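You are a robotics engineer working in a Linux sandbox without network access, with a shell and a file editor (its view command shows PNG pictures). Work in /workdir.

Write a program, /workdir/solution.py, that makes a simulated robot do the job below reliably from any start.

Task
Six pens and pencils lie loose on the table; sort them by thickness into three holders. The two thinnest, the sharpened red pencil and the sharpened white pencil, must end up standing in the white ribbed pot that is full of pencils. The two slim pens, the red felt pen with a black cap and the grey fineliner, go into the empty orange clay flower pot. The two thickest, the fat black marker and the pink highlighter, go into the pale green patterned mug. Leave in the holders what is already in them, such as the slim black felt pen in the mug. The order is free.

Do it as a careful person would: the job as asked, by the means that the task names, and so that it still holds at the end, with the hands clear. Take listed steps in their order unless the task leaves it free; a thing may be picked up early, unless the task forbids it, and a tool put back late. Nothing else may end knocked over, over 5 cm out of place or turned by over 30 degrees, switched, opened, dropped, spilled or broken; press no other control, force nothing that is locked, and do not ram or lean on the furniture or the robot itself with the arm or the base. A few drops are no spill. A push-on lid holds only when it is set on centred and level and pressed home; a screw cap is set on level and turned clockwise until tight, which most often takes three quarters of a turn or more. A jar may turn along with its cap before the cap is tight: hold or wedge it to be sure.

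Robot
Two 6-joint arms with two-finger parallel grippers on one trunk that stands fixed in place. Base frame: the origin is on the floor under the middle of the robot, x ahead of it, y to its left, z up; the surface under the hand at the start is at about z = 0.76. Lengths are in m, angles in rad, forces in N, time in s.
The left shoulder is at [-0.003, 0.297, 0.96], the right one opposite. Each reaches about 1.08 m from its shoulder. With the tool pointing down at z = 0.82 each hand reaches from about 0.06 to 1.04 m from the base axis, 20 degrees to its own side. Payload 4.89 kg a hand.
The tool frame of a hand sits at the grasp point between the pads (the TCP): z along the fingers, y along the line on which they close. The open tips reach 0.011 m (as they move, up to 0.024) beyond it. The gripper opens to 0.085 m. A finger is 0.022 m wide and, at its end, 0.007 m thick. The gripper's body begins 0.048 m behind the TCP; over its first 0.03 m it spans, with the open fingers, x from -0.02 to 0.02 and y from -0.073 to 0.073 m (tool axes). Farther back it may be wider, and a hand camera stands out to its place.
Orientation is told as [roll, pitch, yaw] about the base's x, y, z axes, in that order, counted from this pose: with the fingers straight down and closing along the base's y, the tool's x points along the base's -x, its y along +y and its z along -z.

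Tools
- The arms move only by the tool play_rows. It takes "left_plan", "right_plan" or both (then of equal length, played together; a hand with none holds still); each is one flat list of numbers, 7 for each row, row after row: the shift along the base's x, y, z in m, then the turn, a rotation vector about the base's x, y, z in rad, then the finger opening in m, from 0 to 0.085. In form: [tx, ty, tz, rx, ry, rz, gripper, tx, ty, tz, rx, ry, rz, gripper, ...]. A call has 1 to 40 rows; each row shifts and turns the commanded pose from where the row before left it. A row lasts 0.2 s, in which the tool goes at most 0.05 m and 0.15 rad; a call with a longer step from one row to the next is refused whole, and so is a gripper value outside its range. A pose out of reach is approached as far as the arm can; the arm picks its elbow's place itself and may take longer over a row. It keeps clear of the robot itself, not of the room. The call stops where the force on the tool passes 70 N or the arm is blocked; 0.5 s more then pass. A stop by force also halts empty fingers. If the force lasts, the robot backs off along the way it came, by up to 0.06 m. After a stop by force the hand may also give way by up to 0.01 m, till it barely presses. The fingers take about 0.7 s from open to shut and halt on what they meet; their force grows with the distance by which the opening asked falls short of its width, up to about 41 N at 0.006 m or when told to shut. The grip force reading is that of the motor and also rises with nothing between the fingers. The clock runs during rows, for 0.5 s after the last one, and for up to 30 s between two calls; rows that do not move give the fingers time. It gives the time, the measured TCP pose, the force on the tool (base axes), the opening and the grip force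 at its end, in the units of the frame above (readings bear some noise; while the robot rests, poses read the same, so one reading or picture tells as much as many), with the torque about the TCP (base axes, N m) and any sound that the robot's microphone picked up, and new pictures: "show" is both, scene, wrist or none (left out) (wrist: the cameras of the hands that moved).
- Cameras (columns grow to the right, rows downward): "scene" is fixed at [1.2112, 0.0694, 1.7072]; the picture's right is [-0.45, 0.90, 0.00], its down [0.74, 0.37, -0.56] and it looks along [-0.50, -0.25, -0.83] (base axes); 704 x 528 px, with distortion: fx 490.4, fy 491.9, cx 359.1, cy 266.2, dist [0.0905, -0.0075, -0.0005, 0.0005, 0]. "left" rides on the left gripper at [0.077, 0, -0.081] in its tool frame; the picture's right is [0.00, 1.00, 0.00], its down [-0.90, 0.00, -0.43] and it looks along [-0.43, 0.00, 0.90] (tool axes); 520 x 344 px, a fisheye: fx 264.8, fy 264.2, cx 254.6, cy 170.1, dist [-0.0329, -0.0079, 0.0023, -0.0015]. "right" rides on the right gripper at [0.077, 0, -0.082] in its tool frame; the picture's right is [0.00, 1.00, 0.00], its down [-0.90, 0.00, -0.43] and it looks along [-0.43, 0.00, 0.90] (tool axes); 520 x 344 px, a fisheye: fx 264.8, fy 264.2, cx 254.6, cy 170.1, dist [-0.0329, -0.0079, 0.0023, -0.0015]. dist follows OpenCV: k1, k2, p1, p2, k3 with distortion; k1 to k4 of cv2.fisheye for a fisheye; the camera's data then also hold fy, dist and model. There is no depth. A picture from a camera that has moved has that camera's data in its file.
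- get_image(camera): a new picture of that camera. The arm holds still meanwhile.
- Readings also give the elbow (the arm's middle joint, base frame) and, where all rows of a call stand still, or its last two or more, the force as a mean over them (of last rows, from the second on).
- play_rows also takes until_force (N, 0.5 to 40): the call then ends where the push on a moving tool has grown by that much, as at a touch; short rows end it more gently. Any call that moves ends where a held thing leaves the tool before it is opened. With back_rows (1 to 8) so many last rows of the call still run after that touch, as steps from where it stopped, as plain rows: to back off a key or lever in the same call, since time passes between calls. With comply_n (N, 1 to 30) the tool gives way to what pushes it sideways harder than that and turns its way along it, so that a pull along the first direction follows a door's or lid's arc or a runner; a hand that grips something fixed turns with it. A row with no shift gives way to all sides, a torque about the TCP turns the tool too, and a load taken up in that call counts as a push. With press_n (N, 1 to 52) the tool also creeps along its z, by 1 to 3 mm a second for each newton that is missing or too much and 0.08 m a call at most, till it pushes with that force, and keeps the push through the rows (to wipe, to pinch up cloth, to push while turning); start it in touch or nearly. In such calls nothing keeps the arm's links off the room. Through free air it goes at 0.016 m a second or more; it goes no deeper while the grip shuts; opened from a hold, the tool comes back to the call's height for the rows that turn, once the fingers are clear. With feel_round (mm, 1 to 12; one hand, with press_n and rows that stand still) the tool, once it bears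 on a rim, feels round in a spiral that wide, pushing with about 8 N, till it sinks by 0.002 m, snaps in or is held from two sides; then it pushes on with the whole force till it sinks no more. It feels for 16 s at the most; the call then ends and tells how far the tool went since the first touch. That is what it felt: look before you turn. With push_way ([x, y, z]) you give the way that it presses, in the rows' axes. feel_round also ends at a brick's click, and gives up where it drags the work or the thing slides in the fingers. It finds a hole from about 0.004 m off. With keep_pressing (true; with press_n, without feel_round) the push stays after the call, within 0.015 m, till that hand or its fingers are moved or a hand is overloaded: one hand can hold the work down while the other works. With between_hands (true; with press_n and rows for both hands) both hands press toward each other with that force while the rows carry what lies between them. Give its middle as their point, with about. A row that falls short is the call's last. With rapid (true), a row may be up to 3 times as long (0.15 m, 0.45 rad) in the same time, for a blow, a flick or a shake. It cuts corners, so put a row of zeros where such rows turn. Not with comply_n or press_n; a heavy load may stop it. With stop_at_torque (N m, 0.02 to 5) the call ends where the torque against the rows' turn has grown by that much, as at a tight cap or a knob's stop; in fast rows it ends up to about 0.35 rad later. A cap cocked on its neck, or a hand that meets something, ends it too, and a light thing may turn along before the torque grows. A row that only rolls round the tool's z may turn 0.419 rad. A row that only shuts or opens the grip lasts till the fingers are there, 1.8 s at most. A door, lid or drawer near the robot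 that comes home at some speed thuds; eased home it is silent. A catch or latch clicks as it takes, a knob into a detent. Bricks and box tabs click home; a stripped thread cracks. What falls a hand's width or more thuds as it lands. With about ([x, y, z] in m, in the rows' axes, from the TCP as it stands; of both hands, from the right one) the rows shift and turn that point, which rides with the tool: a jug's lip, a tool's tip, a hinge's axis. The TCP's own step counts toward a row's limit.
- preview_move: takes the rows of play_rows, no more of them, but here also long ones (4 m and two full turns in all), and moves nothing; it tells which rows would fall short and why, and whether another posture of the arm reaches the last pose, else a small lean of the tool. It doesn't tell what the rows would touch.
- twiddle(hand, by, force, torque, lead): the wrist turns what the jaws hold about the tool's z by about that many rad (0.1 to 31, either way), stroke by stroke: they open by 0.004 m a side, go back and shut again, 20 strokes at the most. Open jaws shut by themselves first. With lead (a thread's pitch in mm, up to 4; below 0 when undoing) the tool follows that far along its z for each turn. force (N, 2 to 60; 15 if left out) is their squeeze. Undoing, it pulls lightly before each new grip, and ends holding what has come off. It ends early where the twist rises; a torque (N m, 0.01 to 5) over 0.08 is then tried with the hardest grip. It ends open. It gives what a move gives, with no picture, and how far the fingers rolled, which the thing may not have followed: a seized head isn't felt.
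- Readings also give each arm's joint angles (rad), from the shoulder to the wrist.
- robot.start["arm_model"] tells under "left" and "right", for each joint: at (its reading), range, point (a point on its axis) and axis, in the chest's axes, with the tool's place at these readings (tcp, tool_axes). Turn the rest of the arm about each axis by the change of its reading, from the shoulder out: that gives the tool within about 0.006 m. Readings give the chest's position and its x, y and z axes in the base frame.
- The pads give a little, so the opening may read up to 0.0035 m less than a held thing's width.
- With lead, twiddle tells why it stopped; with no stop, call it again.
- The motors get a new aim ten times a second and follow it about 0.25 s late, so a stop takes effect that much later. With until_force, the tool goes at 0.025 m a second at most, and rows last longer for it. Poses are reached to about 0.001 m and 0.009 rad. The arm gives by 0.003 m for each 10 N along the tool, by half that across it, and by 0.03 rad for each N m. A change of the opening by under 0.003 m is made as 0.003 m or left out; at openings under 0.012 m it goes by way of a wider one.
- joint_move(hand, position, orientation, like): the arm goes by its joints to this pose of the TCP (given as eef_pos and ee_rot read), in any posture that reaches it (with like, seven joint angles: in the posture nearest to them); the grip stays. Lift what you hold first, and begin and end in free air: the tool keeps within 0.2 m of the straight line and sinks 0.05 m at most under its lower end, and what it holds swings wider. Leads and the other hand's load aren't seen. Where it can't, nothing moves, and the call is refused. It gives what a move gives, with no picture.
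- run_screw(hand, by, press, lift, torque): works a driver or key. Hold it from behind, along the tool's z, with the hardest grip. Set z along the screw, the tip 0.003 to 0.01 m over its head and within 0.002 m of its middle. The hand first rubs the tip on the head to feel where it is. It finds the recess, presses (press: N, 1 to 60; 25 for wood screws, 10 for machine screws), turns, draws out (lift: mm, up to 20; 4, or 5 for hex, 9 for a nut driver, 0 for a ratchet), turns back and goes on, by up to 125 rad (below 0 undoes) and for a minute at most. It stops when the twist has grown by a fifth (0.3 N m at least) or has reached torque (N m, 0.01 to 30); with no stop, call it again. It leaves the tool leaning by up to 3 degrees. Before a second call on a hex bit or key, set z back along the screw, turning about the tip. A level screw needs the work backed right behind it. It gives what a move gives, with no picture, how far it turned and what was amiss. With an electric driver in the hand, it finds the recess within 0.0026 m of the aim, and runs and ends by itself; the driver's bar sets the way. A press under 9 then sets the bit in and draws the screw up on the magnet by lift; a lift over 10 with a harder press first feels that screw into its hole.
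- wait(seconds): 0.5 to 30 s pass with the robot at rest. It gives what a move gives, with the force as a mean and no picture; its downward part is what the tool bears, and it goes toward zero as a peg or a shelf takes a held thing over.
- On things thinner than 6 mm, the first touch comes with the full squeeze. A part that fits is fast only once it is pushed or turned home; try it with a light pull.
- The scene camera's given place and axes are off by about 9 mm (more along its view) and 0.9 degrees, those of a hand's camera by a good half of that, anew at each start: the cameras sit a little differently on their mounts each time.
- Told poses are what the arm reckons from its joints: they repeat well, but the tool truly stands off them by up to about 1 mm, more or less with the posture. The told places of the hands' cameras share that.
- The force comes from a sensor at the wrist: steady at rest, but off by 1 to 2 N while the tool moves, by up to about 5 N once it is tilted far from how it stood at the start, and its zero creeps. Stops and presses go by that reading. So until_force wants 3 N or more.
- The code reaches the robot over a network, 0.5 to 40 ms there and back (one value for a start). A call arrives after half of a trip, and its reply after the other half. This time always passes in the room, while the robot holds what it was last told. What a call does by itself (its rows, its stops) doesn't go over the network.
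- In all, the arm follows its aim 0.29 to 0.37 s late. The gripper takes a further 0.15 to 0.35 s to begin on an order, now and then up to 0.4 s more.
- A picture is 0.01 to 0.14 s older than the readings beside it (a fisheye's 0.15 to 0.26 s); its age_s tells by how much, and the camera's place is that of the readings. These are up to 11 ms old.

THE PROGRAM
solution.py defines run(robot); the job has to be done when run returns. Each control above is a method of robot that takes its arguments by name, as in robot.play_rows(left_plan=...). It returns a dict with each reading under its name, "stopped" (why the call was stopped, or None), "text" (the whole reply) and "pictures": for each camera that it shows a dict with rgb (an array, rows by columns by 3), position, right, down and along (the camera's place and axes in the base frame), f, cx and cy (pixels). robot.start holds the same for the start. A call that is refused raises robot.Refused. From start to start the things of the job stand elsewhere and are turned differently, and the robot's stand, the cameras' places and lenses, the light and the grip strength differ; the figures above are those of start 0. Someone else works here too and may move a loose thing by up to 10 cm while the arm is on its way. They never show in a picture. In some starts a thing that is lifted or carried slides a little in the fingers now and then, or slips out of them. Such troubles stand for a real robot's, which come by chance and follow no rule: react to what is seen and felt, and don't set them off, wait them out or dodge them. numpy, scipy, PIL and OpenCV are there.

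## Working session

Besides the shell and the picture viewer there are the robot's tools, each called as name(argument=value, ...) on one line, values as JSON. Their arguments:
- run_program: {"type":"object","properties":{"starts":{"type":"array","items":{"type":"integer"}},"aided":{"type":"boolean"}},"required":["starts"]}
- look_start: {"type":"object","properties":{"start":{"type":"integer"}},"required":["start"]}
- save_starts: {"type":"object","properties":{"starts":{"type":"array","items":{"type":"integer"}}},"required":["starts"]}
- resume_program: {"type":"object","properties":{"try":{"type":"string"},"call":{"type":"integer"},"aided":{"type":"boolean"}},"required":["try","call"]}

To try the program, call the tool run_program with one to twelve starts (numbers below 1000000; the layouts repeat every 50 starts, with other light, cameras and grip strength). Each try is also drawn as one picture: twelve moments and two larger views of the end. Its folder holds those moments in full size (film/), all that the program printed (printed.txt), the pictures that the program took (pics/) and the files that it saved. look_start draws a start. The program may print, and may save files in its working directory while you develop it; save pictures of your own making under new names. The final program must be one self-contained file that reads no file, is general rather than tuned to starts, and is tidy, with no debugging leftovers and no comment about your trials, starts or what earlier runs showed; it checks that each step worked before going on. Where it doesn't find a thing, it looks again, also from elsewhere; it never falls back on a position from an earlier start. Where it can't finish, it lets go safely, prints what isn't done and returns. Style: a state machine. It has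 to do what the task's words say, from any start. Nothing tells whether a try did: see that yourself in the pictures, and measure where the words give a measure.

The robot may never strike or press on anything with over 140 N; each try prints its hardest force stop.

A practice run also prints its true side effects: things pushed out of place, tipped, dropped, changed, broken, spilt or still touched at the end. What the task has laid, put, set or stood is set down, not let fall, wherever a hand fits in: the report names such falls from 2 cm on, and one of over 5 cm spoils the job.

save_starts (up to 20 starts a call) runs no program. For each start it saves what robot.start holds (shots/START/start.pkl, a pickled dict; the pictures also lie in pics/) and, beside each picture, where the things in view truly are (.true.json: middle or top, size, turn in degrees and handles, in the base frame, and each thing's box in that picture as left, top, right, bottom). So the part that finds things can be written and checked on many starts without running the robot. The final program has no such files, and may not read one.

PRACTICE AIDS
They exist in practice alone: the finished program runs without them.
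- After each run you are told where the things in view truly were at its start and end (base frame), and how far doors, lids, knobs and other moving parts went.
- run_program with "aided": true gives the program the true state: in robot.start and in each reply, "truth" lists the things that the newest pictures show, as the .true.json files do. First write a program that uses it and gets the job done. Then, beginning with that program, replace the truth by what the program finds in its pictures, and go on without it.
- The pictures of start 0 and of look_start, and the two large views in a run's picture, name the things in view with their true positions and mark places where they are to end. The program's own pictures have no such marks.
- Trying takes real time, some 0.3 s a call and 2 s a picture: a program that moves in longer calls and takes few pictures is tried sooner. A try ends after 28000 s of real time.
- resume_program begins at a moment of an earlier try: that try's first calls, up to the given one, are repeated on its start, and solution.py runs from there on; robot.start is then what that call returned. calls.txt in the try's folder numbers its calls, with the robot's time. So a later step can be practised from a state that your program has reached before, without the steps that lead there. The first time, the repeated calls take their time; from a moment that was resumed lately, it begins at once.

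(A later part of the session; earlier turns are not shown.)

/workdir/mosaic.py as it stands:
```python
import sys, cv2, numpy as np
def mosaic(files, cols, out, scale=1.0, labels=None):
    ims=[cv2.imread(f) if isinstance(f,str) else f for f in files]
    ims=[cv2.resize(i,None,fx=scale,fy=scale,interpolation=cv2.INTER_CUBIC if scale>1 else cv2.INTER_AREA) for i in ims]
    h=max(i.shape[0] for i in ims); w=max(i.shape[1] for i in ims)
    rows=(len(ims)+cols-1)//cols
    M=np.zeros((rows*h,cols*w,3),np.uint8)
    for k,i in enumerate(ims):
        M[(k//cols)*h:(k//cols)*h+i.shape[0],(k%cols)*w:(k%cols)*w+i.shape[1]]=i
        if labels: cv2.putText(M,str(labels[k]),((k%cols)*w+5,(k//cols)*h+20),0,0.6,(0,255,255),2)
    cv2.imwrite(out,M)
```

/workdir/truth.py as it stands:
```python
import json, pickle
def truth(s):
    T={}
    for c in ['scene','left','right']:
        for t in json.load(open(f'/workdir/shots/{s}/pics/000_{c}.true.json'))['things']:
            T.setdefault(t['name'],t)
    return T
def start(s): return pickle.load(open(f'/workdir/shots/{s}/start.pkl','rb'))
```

run_program(starts=[0], aided=true)

```text
start 0: the program crashed; ended at 2 s after 2 calls; force stops 0; side effects: none; picture: runs/003_start0/film.png
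truly, at the start (base frame, m): pencil with a red lead middle [0.452, 0.099, 0.764], turned 125.0 degrees; pencil pot top [0.899, 0.238, 0.767], turned -90.0 degrees; round wooden stand middle [0.935, -0.003, 0.787], turned -90.0 degrees; pencil with a white lead middle [0.71, 0.109, 0.763], turned -172.0 degrees; marker middle [0.464, -0.25, 0.767], turned -90.0 degrees; mug with a seedling pattern middle [0.821, -0.221, 0.809], turned -20.0 degrees; highlighter middle [0.444, -0.38, 0.768], turned -90.0 degrees; felt pen middle [0.455, 0.0, 0.765], turned -90.0 degrees; new clay pot middle [0.83, -0.497, 0.81], turned -55.0 degrees; fineliner middle [0.385, -0.12, 0.764], turned -90.0 degrees; ink pad lid middle [0.555, -0.483, 0.762], turned to 180.0 degrees (shut 0.0, open 180.0); mount board card middle [0.565, -0.36, 0.761], turned -87.0 degrees; ink pad middle [0.555, -0.557, 0.766], turned 0.0 degrees; felt pen cap middle [0.407, 0.0, 0.765], turned -90.0 degrees; highlighter cap middle [0.409, -0.38, 0.768], turned -90.0 degrees; rubber stamp middle [0.55, -0.65, 0.799], turned -90.0 degrees
truly, at the end (base frame, m): pencil with a red lead middle [0.452, 0.099, 0.764], turned 125.0 degrees; pencil pot top [0.899, 0.238, 0.767], turned -90.0 degrees; round wooden stand middle [0.935, -0.003, 0.787], turned -90.0 degrees; pencil with a white lead middle [0.71, 0.109, 0.763], turned -172.0 degrees; marker middle [0.464, -0.25, 0.767], turned -90.0 degrees; mug with a seedling pattern middle [0.821, -0.221, 0.809], turned -20.0 degrees; highlighter middle [0.444, -0.38, 0.768], turned -90.0 degrees; felt pen middle [0.455, 0.0, 0.765], turned -90.0 degrees; new clay pot middle [0.83, -0.497, 0.81], turned -55.0 degrees; fineliner middle [0.385, -0.12,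 0.764], turned -90.0 degrees; pencil with a sky blue lead middle [0.87, 0.274, 0.843], turned 131.0 degrees; pencil with a black lead middle [0.862, 0.218, 0.834], turned 9.0 degrees; ink pad lid middle [0.555, -0.483, 0.762], turned to 180.0 degrees (shut 0.0, open 180.0); pencil with a violet lead middle [0.877, 0.278, 0.842], turned 112.0 degrees; pencil with a dark grey lead middle [0.864, 0.227, 0.825], turned 13.0 degrees; mount board card middle [0.565, -0.36, 0.761], turned -87.0 degrees
truly, parts that move: ink pad lid turns from 0 (shut) to 180 (open) degrees: 180 at the start, 180 to 180 on the way, 180 at the end
left 7 err [-0.0006  0.0005  0.0002] [-0.004  0.002  0.   ] None 2.1 [-0.028, 0.108, 0.0, 1.564, 1.672, 1.567, -0.028] 1.4s
clock: 2.1
left_eef_pos: [0.5994, 0.3005, 1.1002]
left_ee_rot: [-0.004, 0.002, 0.0]
left_contact_force: [-0.5, -0.3, -0.7]
left_moment: [0.02, -0.11, 0.0]
left_width: 0.0851
left_grasp_force: 0.0
left_joint angles: [-0.028, 0.108, 0.0, 1.564, 1.672, 1.567, -0.028]
left_elbow: [0.106, 0.4141, 1.3818]
right_eef_pos: [0.549, -0.4392, 1.1381]
right_ee_rot: [0.0, 0.0, 0.0]
right_contact_force: [-0.3, -0.2, -0.2]
right_moment: [0.02, -0.05, 0.0]
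right_width: 0.0851
right_grasp_force: 0.0
right_joint angles: [-0.316, -0.051, 0.0, 1.632, 1.581, 1.571, -0.318]
right_elbow: [0.0421, -0.4072, 1.3838]
left joints allow a turn about the tool's z of: [2.967, -2.967]
chest position: [0.0001, 0.0001, 0.9599]
chest axes: [[1.0, 0.0, -0.0001], [0.0, 1.0, -0.0001], [0.0001, 0.0001, 1.0]]
Traceback (most recent call last):
  File "solution.py", line 23, in run
    r=move('left',[0.6,0.3,1.1],ori(0,0)); print(r['text']); r=snap('left'); print(r['text']); print(r.keys())
                                                               ~~~~^^^^^^^^
  File "solution.py", line 20, in snap
    rd=robot.get_image(camera=c); log.append(rd); print('pic %.1f'%(time.time()-t), rd['clock']); return rd
                                                                                    ~~^^^^^^^^^
KeyError: 'clock'
```

```bash
cd /workdir; ls
```

```text
mosaic.py
pics
runs
shots
solution.py
start0
truth.py
v
```

```bash
cd /workdir; sed -i "s/log.append(rd); print('pic %.1f'%(time.time()-t), rd\['clock'\])/log.append((st['rd'],rd)); print('pic %.1f'%(time.time()-t))/" solution.py
```

```text
(no output)
```

run_program(starts=[0], aided=true)

```text
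start 0: the program ran to its end; ended at 35 s after 32 calls; force stops 0; side effects: none; picture: runs/004_start0/film.png
truly, at the start (base frame, m): pencil with a red lead middle [0.452, 0.099, 0.764], turned 125.0 degrees; pencil pot top [0.899, 0.238, 0.767], turned -90.0 degrees; round wooden stand middle [0.935, -0.003, 0.787], turned -90.0 degrees; pencil with a white lead middle [0.71, 0.109, 0.763], turned -172.0 degrees; marker middle [0.464, -0.25, 0.767], turned -90.0 degrees; mug with a seedling pattern middle [0.821, -0.221, 0.809], turned -20.0 degrees; highlighter middle [0.444, -0.38, 0.768], turned -90.0 degrees; felt pen middle [0.455, 0.0, 0.765], turned -90.0 degrees; new clay pot middle [0.83, -0.497, 0.81], turned -55.0 degrees; fineliner middle [0.385, -0.12, 0.764], turned -90.0 degrees; ink pad lid middle [0.555, -0.483, 0.762], turned to 180.0 degrees (shut 0.0, open 180.0); mount board card middle [0.565, -0.36, 0.761], turned -87.0 degrees; ink pad middle [0.555, -0.557, 0.766], turned 0.0 degrees; felt pen cap middle [0.407, 0.0, 0.765], turned -90.0 degrees; highlighter cap middle [0.409, -0.38, 0.768], turned -90.0 degrees; rubber stamp middle [0.55, -0.65, 0.799], turned -90.0 degrees
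truly, at the end (base frame, m): pencil with a red lead middle [0.452, 0.099, 0.764], turned 125.0 degrees; pencil pot top [0.899, 0.238, 0.767], turned -90.0 degrees; round wooden stand middle [0.935, -0.003, 0.787], turned -90.0 degrees; pencil with a white lead middle [0.71, 0.109, 0.763], turned -172.0 degrees; marker middle [0.464, -0.25, 0.767], turned -90.0 degrees; mug with a seedling pattern middle [0.821, -0.221, 0.809], turned -20.0 degrees; highlighter middle [0.444, -0.38, 0.768], turned -90.0 degrees; felt pen middle [0.455, 0.0, 0.765], turned -90.0 degrees; new clay pot middle [0.83, -0.497, 0.81], turned -55.0 degrees; fineliner middle [0.385, -0.12, 0.764], turned -90.0 degrees; marker cap middle [0.413, -0.25, 0.768], turned -90.0 degrees; mount board card middle [0.565, -0.36, 0.761], turned -87.0 degrees; highlighter cap middle [0.409, -0.38, 0.768], turned -90.0 degrees; scribbled paper sheet middle [0.619, -0.084, 0.76], its own corners [[0.539, 0.016, 0.76], [0.551, -0.193, 0.76], [0.699, -0.185, 0.76], [0.687, 0.025, 0.76]], 100% lying open; fineliner cap middle [0.337, -0.12, 0.764], turned -90.0 degrees; ink pad lid middle [0.555, -0.483, 0.762], turned to 180.0 degrees (shut 0.0, open 180.0)
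truly, parts that move: ink pad lid turns from 0 (shut) to 180 (open) degrees: 180 at the start, 180 to 180 on the way, 180 at the end
me': 'pencil with a red lead', 'centre': [0.452, 0.099, 0.764], 'size': [0.176, 0.007, 0.007], 'yaw': 125.0, 'tilt': 0, 'foot_top_z': [0.76, 0.767]}, {'name': 'pencil pot', 'top': [0.899, 0.238, 0.767], 'size': [0.067, 0.067], 'yaw': -90.0}, {'name': 'round wooden stand', 'centre': [0.935, -0.003, 0.787], 'size': [0.217, 0.217, 0.055], 'yaw': -90.0, 'tilt': 0, 'foot_top_z': [0.76, 0.815]}, {'name': 'pencil with a white lead', 'centre': [0.71, 0.109, 0.763], 'size': [0.133, 0.007, 0.007], 'yaw': -172.0, 'tilt': 0, 'foot_top_z': [0.76, 0.767]}, {'name': 'marker', 'centre': [0.464, -0.25, 0.767], 'size': [0.014, 0.014, 0.098], 'yaw': -90.0, 'tilt': 90, 'foot_top_z': [0.76, 0.775]}, {'name': 'mug with a seedling pattern', 'centre': [0.821, -0.221, 0.809], 'size': [0.128, 0.092, 0.098], 'yaw': -20.0, 'tilt': 0, 'foot_top_z': [0.76, 0.858]}, {'name': 'highlighter', 'centre': [0.444, -0.38, 0.768], 'size': [0.015, 0.015, 0.066], 'yaw': -90.0, 'tilt': 89, 'foot_top_z': [0.76, 0.776]}, {'name': 'felt pen', 'centre': [0.455, 0.0, 0.765], 'size': [0.009, 0.009, 0.11], 'yaw': -90.0, 'tilt': 90, 'foot_top_z': [0.76, 0.769]}, {'name': 'new clay pot', 'centre': [0.83, -0.497, 0.81], 'size': [0.11, 0.11, 0.1], 'yaw': -55.0, 'tilt': 0, 'foot_top_z': [0.76, 0.86]}, {'name': 'fineliner', 'centre': [0.385, -0.12, 0.764], 'size': [0.008, 0.008, 0.109], 'yaw': -90.0, 'tilt': 90, 'foot_top_z': [0.76, 0.768]}, {'name': 'marker cap', 'centre': [0.413, -0.25, 0.768], 'size': [0.015, 0.015, 0.052], 'yaw': -90.0, 'tilt': 90, 'foot_top_z': [0.76, 0.775]}, {'name': 'mount board card', 'centre': [0.565, -0.36, 0.761], 'size': [0.148, 0.105, 0.001], 'yaw': -87.0, 'tilt':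 0, 'foot_top_z': [0.76, 0.761]}, {'name': 'highlighter cap', 'centre': [0.409, -0.38, 0.768], 'size': [0.016, 0.016, 0.052], 'yaw': -90.0, 'tilt': 89, 'foot_top_z': [0.76, 0.776]}, {'name': 'scribbled paper sheet', 'centre': [0.619, -0.084, 0.76], 'corners': [[0.699, -0.185, 0.76], [0.687, 0.025, 0.76], [0.539, 0.016, 0.76], [0.551, -0.193, 0.76]], 'top_z': 0.761, 'own_corners': [[0.539, 0.016, 0.76], [0.551, -0.193, 0.76], [0.699, -0.185, 0.76], [0.687, 0.025, 0.76]], 'lies_open': 1.0}, {'name': 'fineliner cap', 'centre': [0.337, -0.12, 0.764], 'size': [0.009, 0.009, 0.034], 'yaw': -90.0, 'tilt': 90, 'foot_top_z': [0.76, 0.769]}, {'name': 'ink pad lid', 'centre': [0.555, -0.483, 0.762], 'moves': 'turns', 'axis': [-1.0, 0.0, 0.0], 'pivot': [0.555, -0.52, 0.768], 'now': 180.0, 'shut_open': [0.0, 180.0]}], 'pictures': {}}
```

```bash
cd /workdir; ls -R runs | head -80
```

```text
runs:
003_start0
004_start0

runs/003_start0:
calls.txt
film
film.png
pics
printed.txt
solution.py

runs/003_start0/film:
00_0s.png
01_0s.png
02_0s.png
03_0s.png
04_0s.png
05_0s.png
06_2s.png
07_2s.png
08_2s.png
09_2s.png
10_2s.png
11_2s.png

runs/003_start0/pics:
000_left.json
000_left.png
000_right.json
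000_right.png
000_scene.json
000_scene.png
002_left.json
002_left.png

runs/004_start0:
calls.txt
film
film.png
log.pkl
pics
printed.txt
solution.py

runs/004_start0/film:
00_0s.png
01_6s.png
02_12s.png
03_12s.png
04_12s.png
05_19s.png
06_22s.png
07_28s.png
08_33s.png
09_33s.png
10_35s.png
11_35s.png

runs/004_start0/pics:
000_left.json
000_left.png
000_right.json
000_right.png
000_scene.json
000_scene.png
002_left.json
002_left.png
004_left.json
004_left.png
007_left.json
007_left.png
009_left.json
009_left.png
011_left.json
011_left.png
014_left.json
014_left.png
015_scene.json
015_scene.png
```

```bash
cd /workdir; cut -c1-420 runs/004_start0/printed.txt | grep -v '^pic' | tail -32; ls runs/004_start0/pics/*.png; python3 -c "
from mosaic import *
import glob
f=sorted(glob.glob('runs/004_start0/pics/*_left.png'))[2:8]
mosaic(f,3,'v/a.png',1.35,[x[-12:] for x in f])
import pickle
log=pickle.load(open('runs/004_start0/log.pkl','rb'))
T={}
for a,b in log:
    for t in b.get('truth',[]): T[t['name']]=t
for n,t in T.items():
    if 'pencil' in n or 'pen' in n: print(t)
"
```

```text
left_width: 0.0851
left_grasp_force: 0.0
left_joint angles: [-0.028, 0.11, 0.0, 1.564, 1.672, 1.567, -0.028]
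left_elbow: [0.107, 0.4141, 1.3818]
right_eef_pos: [0.549, -0.4392, 1.1381]
right_ee_rot: [0.0, 0.0, 0.0]
right_contact_force: [-0.3, -0.3, -0.5]
right_moment: [0.04, -0.05, 0.0]
right_width: 0.0851
right_grasp_force: 0.0
right_joint angles: [-0.316, -0.051, 0.0, 1.632, 1.581, 1.571, -0.318]
right_elbow: [0.0421, -0.4072, 1.3838]
left joints allow a turn about the tool's z of: [2.967, -2.967]
chest position: [0.0001, 0.0001, 0.9599]
chest axes: [[1.0, 0.0, -0.0001], [0.0, 1.0, 0.0], [0.0001, 0.0, 1.0]]
taken
dict_keys(['stopped', 'text', 'taken', 'truth', 'pictures'])
left 5 err [ 0.0004 -0.0002 -0.0008] [ 0.004 -0.002  0.   ] None 4.1 [0.063, 0.653, 0.0, 0.935, 1.588, 1.574, 0.063] 1.1s
left 3 err [-0.0231  0.001   0.0025] [-0.002 -0.007 -0.   ] None 5.6 [0.052, 1.133, 0.0, 0.091, 1.23, 1.569, 0.052] 0.9s
left 8 err [-0.0007 -0.0005  0.001 ] [ 0.      0.     -0.0032] None 8.0 [-0.017, 0.88, 0.0, 0.583, 1.463, 1.571, 1.028] 1.4s
left 8 err [0.0007 0.001  0.0003] [0.0017 0.001  0.0016] None 10.4 [0.056, 0.935, 0.0, 0.482, 1.417, 1.573, 2.152] 1.3s
left 6 err [-0.0004 -0.0004  0.    ] [-0.0057 -0.003   0.002 ] None 12.3 [-0.021, 0.665, 0.0, 1.244, 2.372, 1.306, 2.663] 1.1s
left 12 err [-0.0007 -0.0004  0.0001] [ 0.0035 -0.002  -0.0002] None 15.6 [0.058, 0.948, 0.0, 0.405, 1.354, 1.574, 1.103] 1.8s
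left 15 err [-0.0003 -0.0007  0.0009] [-0.0015  0.0026 -0.0028] None 19.3 [-0.017, 0.876, 0.0, 0.667, 1.539, 1.569, -1.066] 2.1s
left 9 err [-0.0008  0.0005  0.    ] [ 0.0041 -0.0001  0.0009] None 21.9 [0.077, 0.494, 0.0, 1.651, 2.754, 1.618, 0.061] 1.7s
left 6 err [ 0.0007 -0.0004  0.0002] [-0.002 -0.005  0.002] None 23.9 [-0.026, 0.108, 0.0, 1.566, 1.681, 1.569, -0.024] 1.3s
right 9 err [-0.0005  0.0006 -0.0001] [-0.001  0.003  0.002] None 26.4 [0.089, 0.677, 0.0, 1.019, 1.693, 1.573, 0.089] 1.4s
right 2 err [-0.0002 -0.0004  0.    ] [-0.001  0.002  0.   ] None 27.6 [0.08, 0.934, 0.0, 0.613, 1.545, 1.571, 0.079] 0.7s
right 7 err [0.0001 0.0005 0.0008] [0.002 0.    0.002] None 29.8 [-0.26, 0.857, 0.0, 0.752, 1.609, 1.569, -0.262] 1.3s
right 11 err [-0.0002 -0.0005 -0.0001] [-0.002 -0.007 -0.   ] None 32.7 [0.082, 0.098, 0.0, 2.136, 2.243, 1.574, 0.082] 1.7s
right 6 err [-0.0001  0.0005  0.0002] [-0.0035  0.0016 -0.0015] None 34.7 [0.059, 0.571, 0.0, 1.614, 1.398, 1.529, 0.047] 1.1s
{'stopped': None, 'text': 'right hand would fall short: row 2, 3 (row 2: joint 3 at its end (1 is at the shoulder); short by 0.01 m and 0.0 rad; no clear posture reaches the last pose from here)', 'right hand would fall short': 'row 2, 3 (row 2: joint 3 at its end (1 is at the shoulder); short by 0.01 m and 0.0 rad; no clear posture reaches the last pose from here)', 'truth': [{'name': 'pencil with a red lead', 'cent
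runs/004_start0/pics/000_left.png
runs/004_start0/pics/000_right.png
runs/004_start0/pics/000_scene.png
runs/004_start0/pics/002_left.png
runs/004_start0/pics/004_left.png
runs/004_start0/pics/007_left.png
runs/004_start0/pics/009_left.png
runs/004_start0/pics/011_left.png
runs/004_start0/pics/014_left.png
runs/004_start0/pics/015_scene.png
runs/004_start0/pics/019_left.png
runs/004_start0/pics/021_left.png
runs/004_start0/pics/022_scene.png
runs/004_start0/pics/025_right.png
runs/004_start0/pics/028_right.png
runs/004_start0/pics/030_right.png
runs/004_start0/pics/033_right.png
runs/004_start0/pics/035_right.png
runs/004_start0/pics/036_scene.png
{'name': 'pencil with a red lead', 'centre': [0.452, 0.099, 0.764], 'size': [0.176, 0.007, 0.007], 'yaw': 125.0, 'tilt': 0, 'foot_top_z': [0.76, 0.767]}
{'name': 'pencil pot', 'top': [0.899, 0.238, 0.767], 'size': [0.067, 0.067], 'yaw': -90.0}
{'name': 'pencil with a white lead', 'centre': [0.71, 0.109, 0.763], 'size': [0.133, 0.007, 0.007], 'yaw': -172.0, 'tilt': 0, 'foot_top_z': [0.76, 0.767]}
{'name': 'felt pen', 'centre': [0.455, 0.0, 0.765], 'size': [0.009, 0.009, 0.11], 'yaw': -90.0, 'tilt': 90, 'foot_top_z': [0.76, 0.769]}
{'name': 'pencil with a sky blue lead', 'centre': [0.87, 0.274, 0.843], 'size': [0.16, 0.007, 0.007], 'yaw': 131.0, 'tilt': 76, 'foot_top_z': [0.766, 0.92]}
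{'name': 'pencil with a black lead', 'centre': [0.862, 0.218, 0.834], 'size': [0.15, 0.007, 0.007], 'yaw': 9.0, 'tilt': 63, 'foot_top_z': [0.765, 0.902]}
{'name': 'pencil with a violet lead', 'centre': [0.877, 0.278, 0.842], 'size': [0.154, 0.007, 0.007], 'yaw': 112.0, 'tilt': 83, 'foot_top_z': [0.766, 0.919]}
{'name': 'pencil with a dark grey lead', 'centre': [0.864, 0.227, 0.825], 'size': [0.134, 0.007, 0.007], 'yaw': 13.0, 'tilt': 63, 'foot_top_z': [0.765, 0.886]}
{'name': 'pencil with a pale grey lead', 'centre': [0.902, 0.191, 0.846], 'size': [0.162, 0.007, 0.007], 'yaw': 99.0, 'tilt': 82, 'foot_top_z': [0.766, 0.925]}
{'name': 'hb graphite pencil', 'centre': [0.875, 0.2, 0.839], 'size': [0.165, 0.007, 0.007], 'yaw': -130.0, 'tilt': 83, 'foot_top_z': [0.765, 0.913]}
{'name': 'charcoal pencil', 'centre': [0.946, 0.232, 0.847], 'size': [0.162, 0.007, 0.007], 'yaw': -168.0, 'tilt': 83, 'foot_top_z': [0.767, 0.928]}
{'name': 'two-b graphite pencil', 'centre': [0.932, 0.204, 0.847], 'size': [0.162, 0.007, 0.007], 'yaw': 136.0, 'tilt': 83, 'foot_top_z': [0.766, 0.928]}
{'name': 'ebony graphite pencil', 'centre': [0.938, 0.211, 0.85], 'size': [0.166, 0.008, 0.008], 'yaw': -36.0, 'tilt': 84, 'foot_top_z': [0.766, 0.933]}
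{'name': 'pencil with a slate grey lead', 'centre': [0.936, 0.223, 0.844], 'size': [0.158, 0.008, 0.008], 'yaw': 13.0, 'tilt': 77, 'foot_top_z': [0.766, 0.922]}
{'name': 'four-b graphite pencil', 'centre': [0.942, 0.218, 0.844], 'size': [0.157, 0.007, 0.007], 'yaw': -24.0, 'tilt': 79, 'foot_top_z': [0.766, 0.922]}
{'name': 'pencil with a green lead', 'centre': [0.895, 0.283, 0.838], 'size': [0.149, 0.007, 0.007], 'yaw': 153.0, 'tilt': 95, 'foot_top_z': [0.766, 0.911]}
{'name': 'pencil with a grey lead', 'centre': [0.93, 0.271, 0.833], 'size': [0.134, 0.007, 0.007], 'yaw': 48.0, 'tilt': 81, 'foot_top_z': [0.766, 0.9]}
{'name': 'pencil with a light blue lead', 'centre': [0.872, 0.258, 0.827], 'size': [0.16, 0.007, 0.007], 'yaw': 167.0, 'tilt': 56, 'foot_top_z': [0.765, 0.889]}
{'name': 'felt pen cap', 'centre': [0.777, -0.192, 0.861], 'size': [0.01, 0.01, 0.034], 'yaw': -145.0, 'tilt': 21, 'foot_top_z': [0.843, 0.879]}
```

View /workdir/v/a.png

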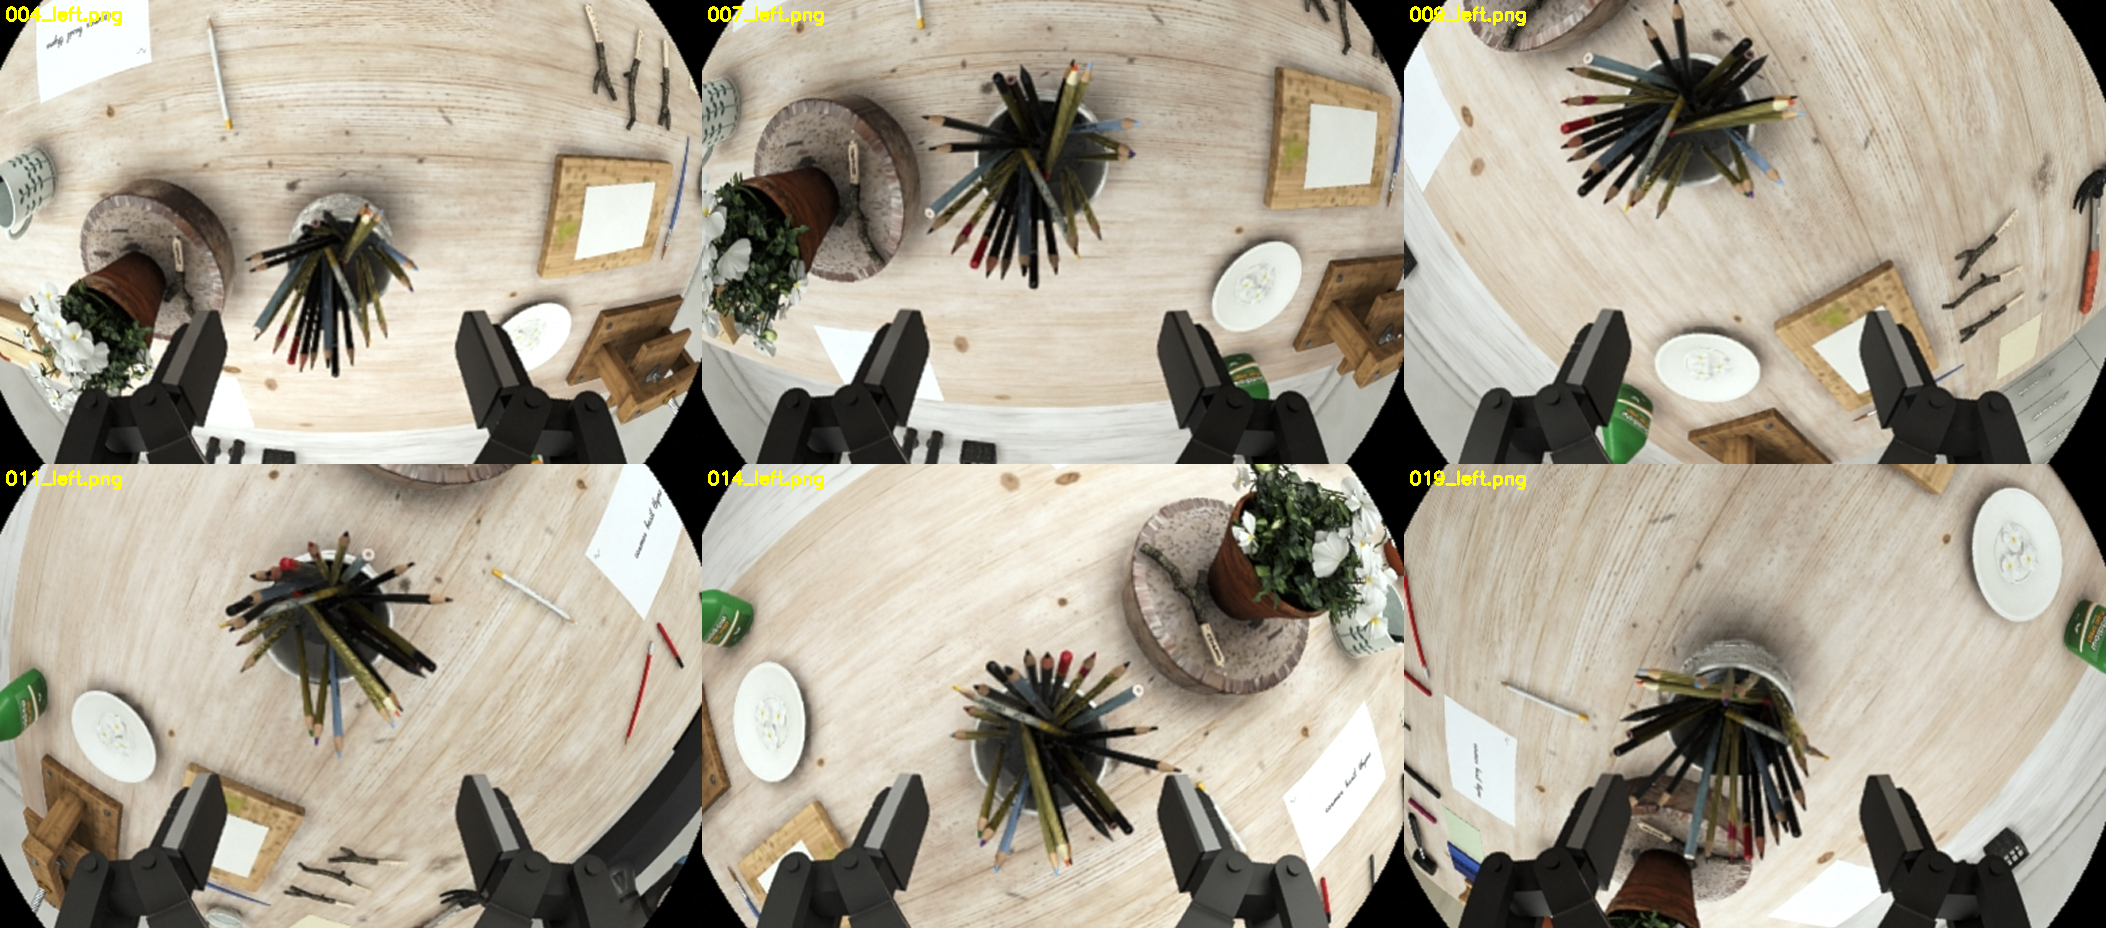

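```bash
cd /workdir; python3 -c "
from mosaic import *
import glob
p='runs/004_start0/pics/'
f=[p+x for x in ['021_left.png','025_right.png','028_right.png','030_right.png','033_right.png','035_right.png']]
mosaic(f,3,'v/a.png',1.35,[x[-13:] for x in f])
f=[p+x for x in ['015_scene.png','022_scene.png','036_scene.png']]
mosaic(f,3,'v/b.png',1,[x[-13:] for x in f])
"
```

```text
(no output)
```

View /workdir/v/a.png

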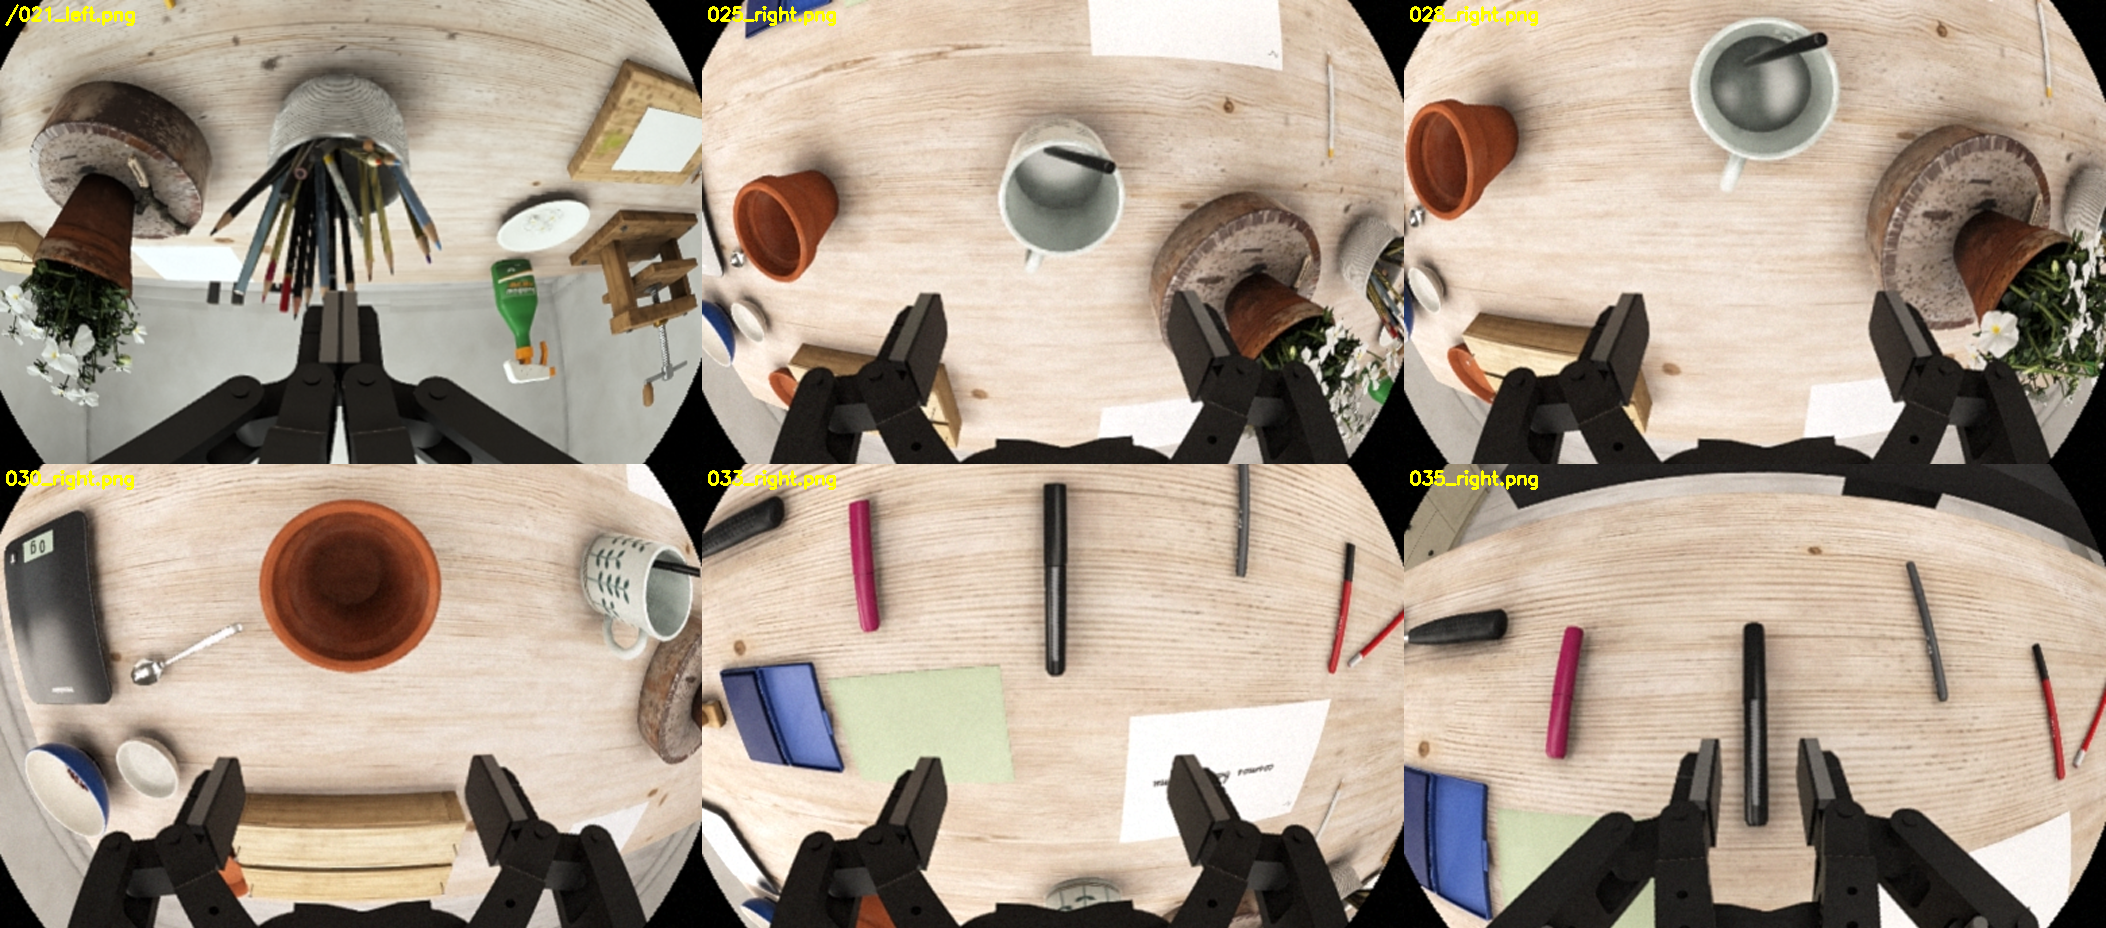

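View /workdir/v/b.png

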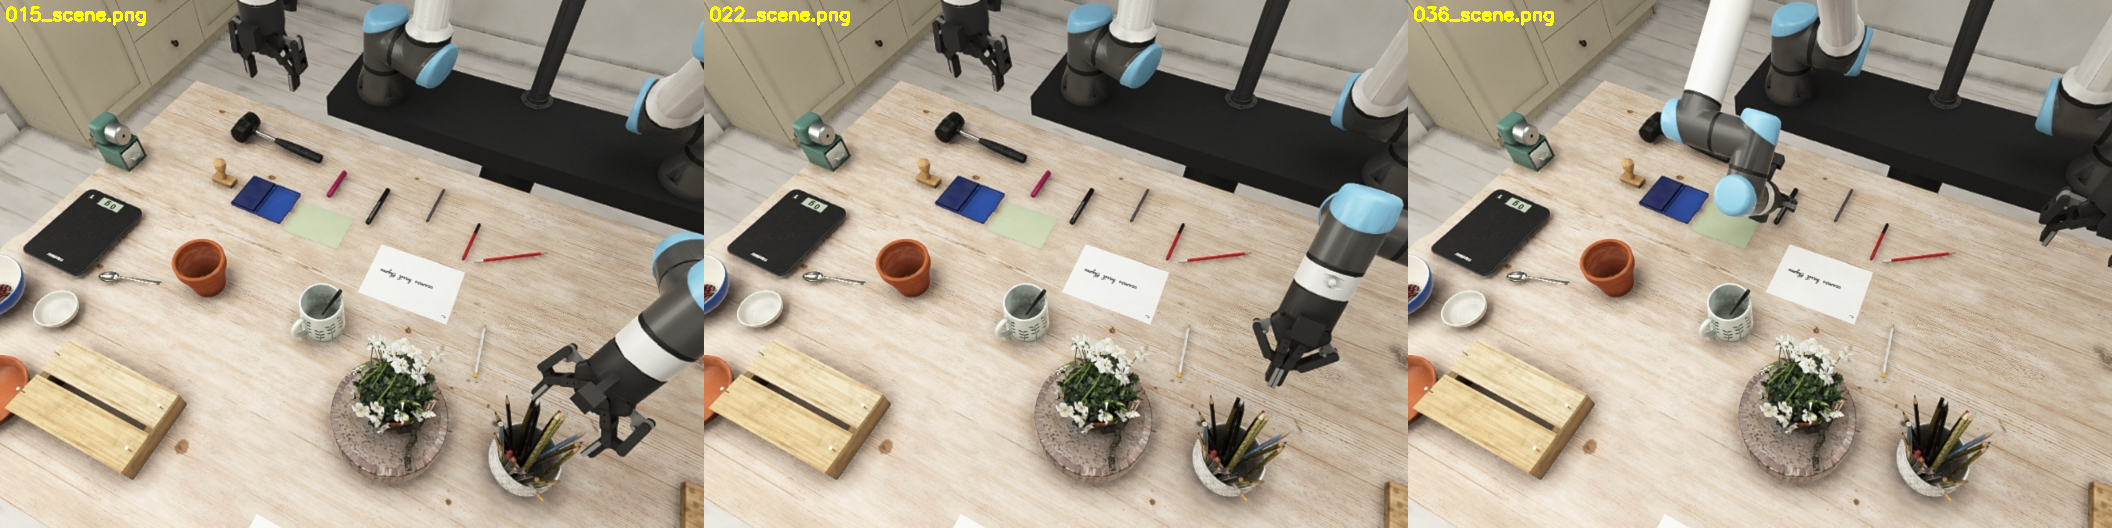

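```bash
cd /workdir; mkdir -p src; cat > src/kin0.py <<'E'
import numpy as np
from scipy.spatial.transform import Rotation as Rot
UP=np.array([0.,0.,1.])
R_DOWN=np.diag([-1.,1.,-1.])
def unit(v):
    v=np.asarray(v,float); return v/np.maximum(np.linalg.norm(v,axis=-1,keepdims=True),1e-12)
def wrap(a): return (a+np.pi)%(2*np.pi)-np.pi
def dot(a,b): return np.sum(a*b,axis=-1)
class Arm:
    def __init__(self, model, chest):
        keep=[0,1,3,4,5,6]
        pts=np.array(model['point'])[keep]+chest
        ax=np.array(model['axis'])[keep]
        self.at=np.array(model['at'])[keep]
        self.range=np.array(model['range'])[keep]
        tcp=np.array(model['tcp'])+chest
        R=np.array(model['tool_axes']).T
        n=ax[1]
        flat=lambda v: v-n*(v@n)
        self.base=pts[0]
        self.upper=np.linalg.norm(flat(pts[2]-pts[1])); self.fore=np.linalg.norm(flat(pts[3]-pts[2]))
        self.tool=(tcp-pts[4])@R[:,2]
        centre=tcp-self.tool*R[:,2]
        self.offset=(centre-self.base)@n
        self.link=np.linalg.norm(flat(centre-pts[3]))
        u=unit(np.cross(R[:,2],n))
        self.sign=np.sign([ax[0]@UP,1,ax[2]@n,ax[3]@n,ax[4]@u,ax[5]@R[:,2]])
        self.zero=np.zeros(6)
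        self.zero=self.at-self.solve(tcp[None],R[None])[0][0]
    def solve(self,p,R):
        z=R[:,:,2]
        c=p-self.tool*z
        v=c-self.base
        rho=np.hypot(v[:,0],v[:,1])
        head=np.arctan2(v[:,1],v[:,0])-np.arcsin(np.clip(self.offset/rho,-1,1))
        f=np.stack([np.cos(head),np.sin(head),0*head],1); n=np.cross(UP,f)
        u=unit(np.cross(z,n))
        w=c-self.link*u-self.offset*n
        a,h=dot(w-self.base,f),w[:,2]-self.base[2]
        span=np.hypot(a,h)
        elbow=np.arccos(np.clip((span**2-self.upper**2-self.fore**2)/(2*self.upper*self.fore),-1,1))
        shoulder=np.arctan2(a,h)-np.arctan2(self.fore*np.sin(elbow),self.upper+self.fore*np.cos(elbow))
        pitch=np.arctan2(-u[:,2],dot(u,f))
        side=np.arcsin(np.clip(dot(z,n),-1,1))
        roll=np.arctan2(dot(R[:,:,1],u),-dot(R[:,:,0],u))
        q=self.zero+self.sign*np.stack([head,shoulder,elbow,pitch-shoulder-elbow,side,roll],1)
        el=self.base+self.upper*(np.sin(shoulder)[:,None]*f+np.cos(shoulder)[:,None]*UP)
        return q,span,el,w,c,n
E
python3 - <<'E'
import sys; sys.path.insert(0,'src')
from kin0 import *
import pickle
from truth import *
np.set_printoptions(precision=3,suppress=True,linewidth=150)
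d=start(0); log=pickle.load(open('runs/004_start0/log.pkl','rb'))
for h in ['left','right']:
    A=Arm(d['arm_model'][h],np.array(d['chest position']))
    print(A.__dict__)
    for rd,_ in log:
        p=np.array(rd[h+'_eef_pos']); R=Rot.from_euler('xyz',rd[h+'_ee_rot']).as_matrix()@R_DOWN
        q,span,el,w,c,n=A.solve(p[None],R[None])
        print(h,q[0]-np.array(rd[h+'_joint angles'])[[0,1,3,4,5,6]],span,el[0]-rd[h+'_elbow'])
print(rd['left_ee_rot'],log[0][1]['pictures']['left']['position'])
E
```

```text
{'at': array([0.477, 0.094, 1.451, 1.545, 1.57 , 0.477]), 'range': array([[-2.967,  2.967],
       [-1.658,  1.955],
       [ 0.035,  2.862],
       [-1.152,  4.765],
       [-2.967,  2.967],
       [-3.054,  3.054]]), 'base': array([0.06, 0.42, 0.96]), 'upper': np.float64(0.4249847731676778), 'fore': np.float64(0.39192861591998973), 'tool': np.float64(0.24204972), 'offset': np.float64(-0.13401910501175843), 'link': np.float64(0.1000601187943391), 'sign': array([-1.,  1.,  1., -1.,  1., -1.]), 'zero': array([ 0.   , -0.   ,  0.   ,  0.   ,  1.571,  0.   ])}
left [-0.    -0.    -0.001 -0.001 -0.    -0.   ] [0.58] [-0.     0.007  0.001]
left [ 0.    -0.001  0.001  0.002  0.001  0.   ] [0.729] [ 0.001  0.007 -0.   ]
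left [ 0.     0.001 -0.003 -0.001  0.     0.   ] [0.816] [ 0.     0.007 -0.   ]
left [ 0.    -0.     0.    -0.    -0.    -0.001] [0.783] [-0.001  0.007 -0.   ]
left [-0.001  0.001 -0.003 -0.003 -0.001 -0.001] [0.794] [ 0.001  0.007 -0.   ]
left [ 0.    -0.     0.001  0.    -0.001  0.   ] [0.664] [0.    0.007 0.001]
left [ 0.    -0.     0.001  0.    -0.001  0.   ] [0.664] [0.    0.007 0.001]
left [ 0.    -0.001 -0.     0.001  0.    -0.001] [0.772] [0.    0.007 0.   ]
left [-0.    -0.     0.001  0.001  0.     0.   ] [0.554] [0.001 0.007 0.   ]
left [-0.    -0.     0.001  0.001  0.     0.   ] [0.554] [0.001 0.007 0.   ]
left [ 0.    -0.002  0.001  0.002 -0.     0.   ] [0.58] [-0.     0.007  0.   ]
left [ 0.     0.     0.001  0.002 -0.     0.   ] [0.58] [0.    0.007 0.   ]
left [ 0.001  0.     0.001  0.002  0.002 -0.001] [0.58] [-0.     0.007  0.   ]
left [ 0.001 -0.001 -0.    -0.001 -0.     0.001] [0.581] [0.    0.007 0.   ]
left [ 0.001  0.    -0.001 -0.    -0.     0.001] [0.58] [-0.     0.007  0.   ]
left [ 0.001  0.    -0.001 -0.    -0.     0.001] [0.58] [-0.     0.007  0.   ]
{'at': array([-0.317, -0.051,  1.632,  1.582,  1.572, -0.317]), 'range': array([[-2.967,  2.967],
       [-1.658,  1.955],
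       [ 0.035,  2.862],
       [-1.152,  4.765],
       [-2.967,  2.967],
       [-3.054,  3.054]]), 'base': array([ 0.06, -0.42,  0.96]), 'upper': np.float64(0.4250492452579188), 'fore': np.float64(0.39202553330865136), 'tool': np.float64(0.24199344), 'offset': np.float64(0.13402397348338715), 'link': np.float64(0.09999042823608645), 'sign': array([ 1.,  1.,  1., -1., -1.,  1.]), 'zero': array([ 0.   ,  0.   , -0.   , -0.   ,  1.571, -0.   ])}
right [-0.001  0.001 -0.     0.001 -0.     0.001] [0.56] [-0.002 -0.006  0.001]
right [ 0.001  0.    -0.     0.    -0.     0.001] [0.56] [-0.003 -0.006  0.001]
right [ 0.001  0.     0.     0.    -0.     0.   ] [0.56] [-0.003 -0.006  0.001]
right [-0.001  0.    -0.     0.    -0.     0.001] [0.56] [-0.003 -0.006  0.001]
right [-0.001  0.     0.     0.001 -0.     0.001] [0.56] [-0.003 -0.006  0.001]
right [-0.001  0.     0.     0.    -0.     0.001] [0.56] [-0.003 -0.006  0.001]
right [-0.001  0.     0.     0.    -0.     0.001] [0.56] [-0.003 -0.006  0.001]
right [-0.001  0.     0.     0.001 -0.     0.001] [0.56] [-0.003 -0.006  0.001]
right [-0.001  0.     0.     0.001 -0.     0.001] [0.56] [-0.003 -0.006  0.001]
right [-0.001  0.     0.     0.001 -0.     0.001] [0.56] [-0.003 -0.006  0.001]
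right [ 0.     0.    -0.    -0.    -0.001 -0.002] [0.713] [ 0.    -0.007  0.   ]
right [-0.    -0.    -0.    -0.001  0.001  0.   ] [0.779] [ 0.    -0.007 -0.   ]
right [-0.001  0.     0.     0.    -0.    -0.001] [0.76] [-0.002 -0.007  0.   ]
right [-0.001  0.001  0.    -0.001 -0.001 -0.001] [0.395] [ 0.    -0.007 -0.   ]
right [ 0.001 -0.001  0.001  0.001  0.001 -0.001] [0.565] [-0.    -0.007 -0.   ]
right [ 0.001 -0.001  0.001  0.001  0.001 -0.001] [0.565] [-0.    -0.007 -0.   ]
[0.0, -0.002, 0.002] [0.522 0.3   1.181]
```

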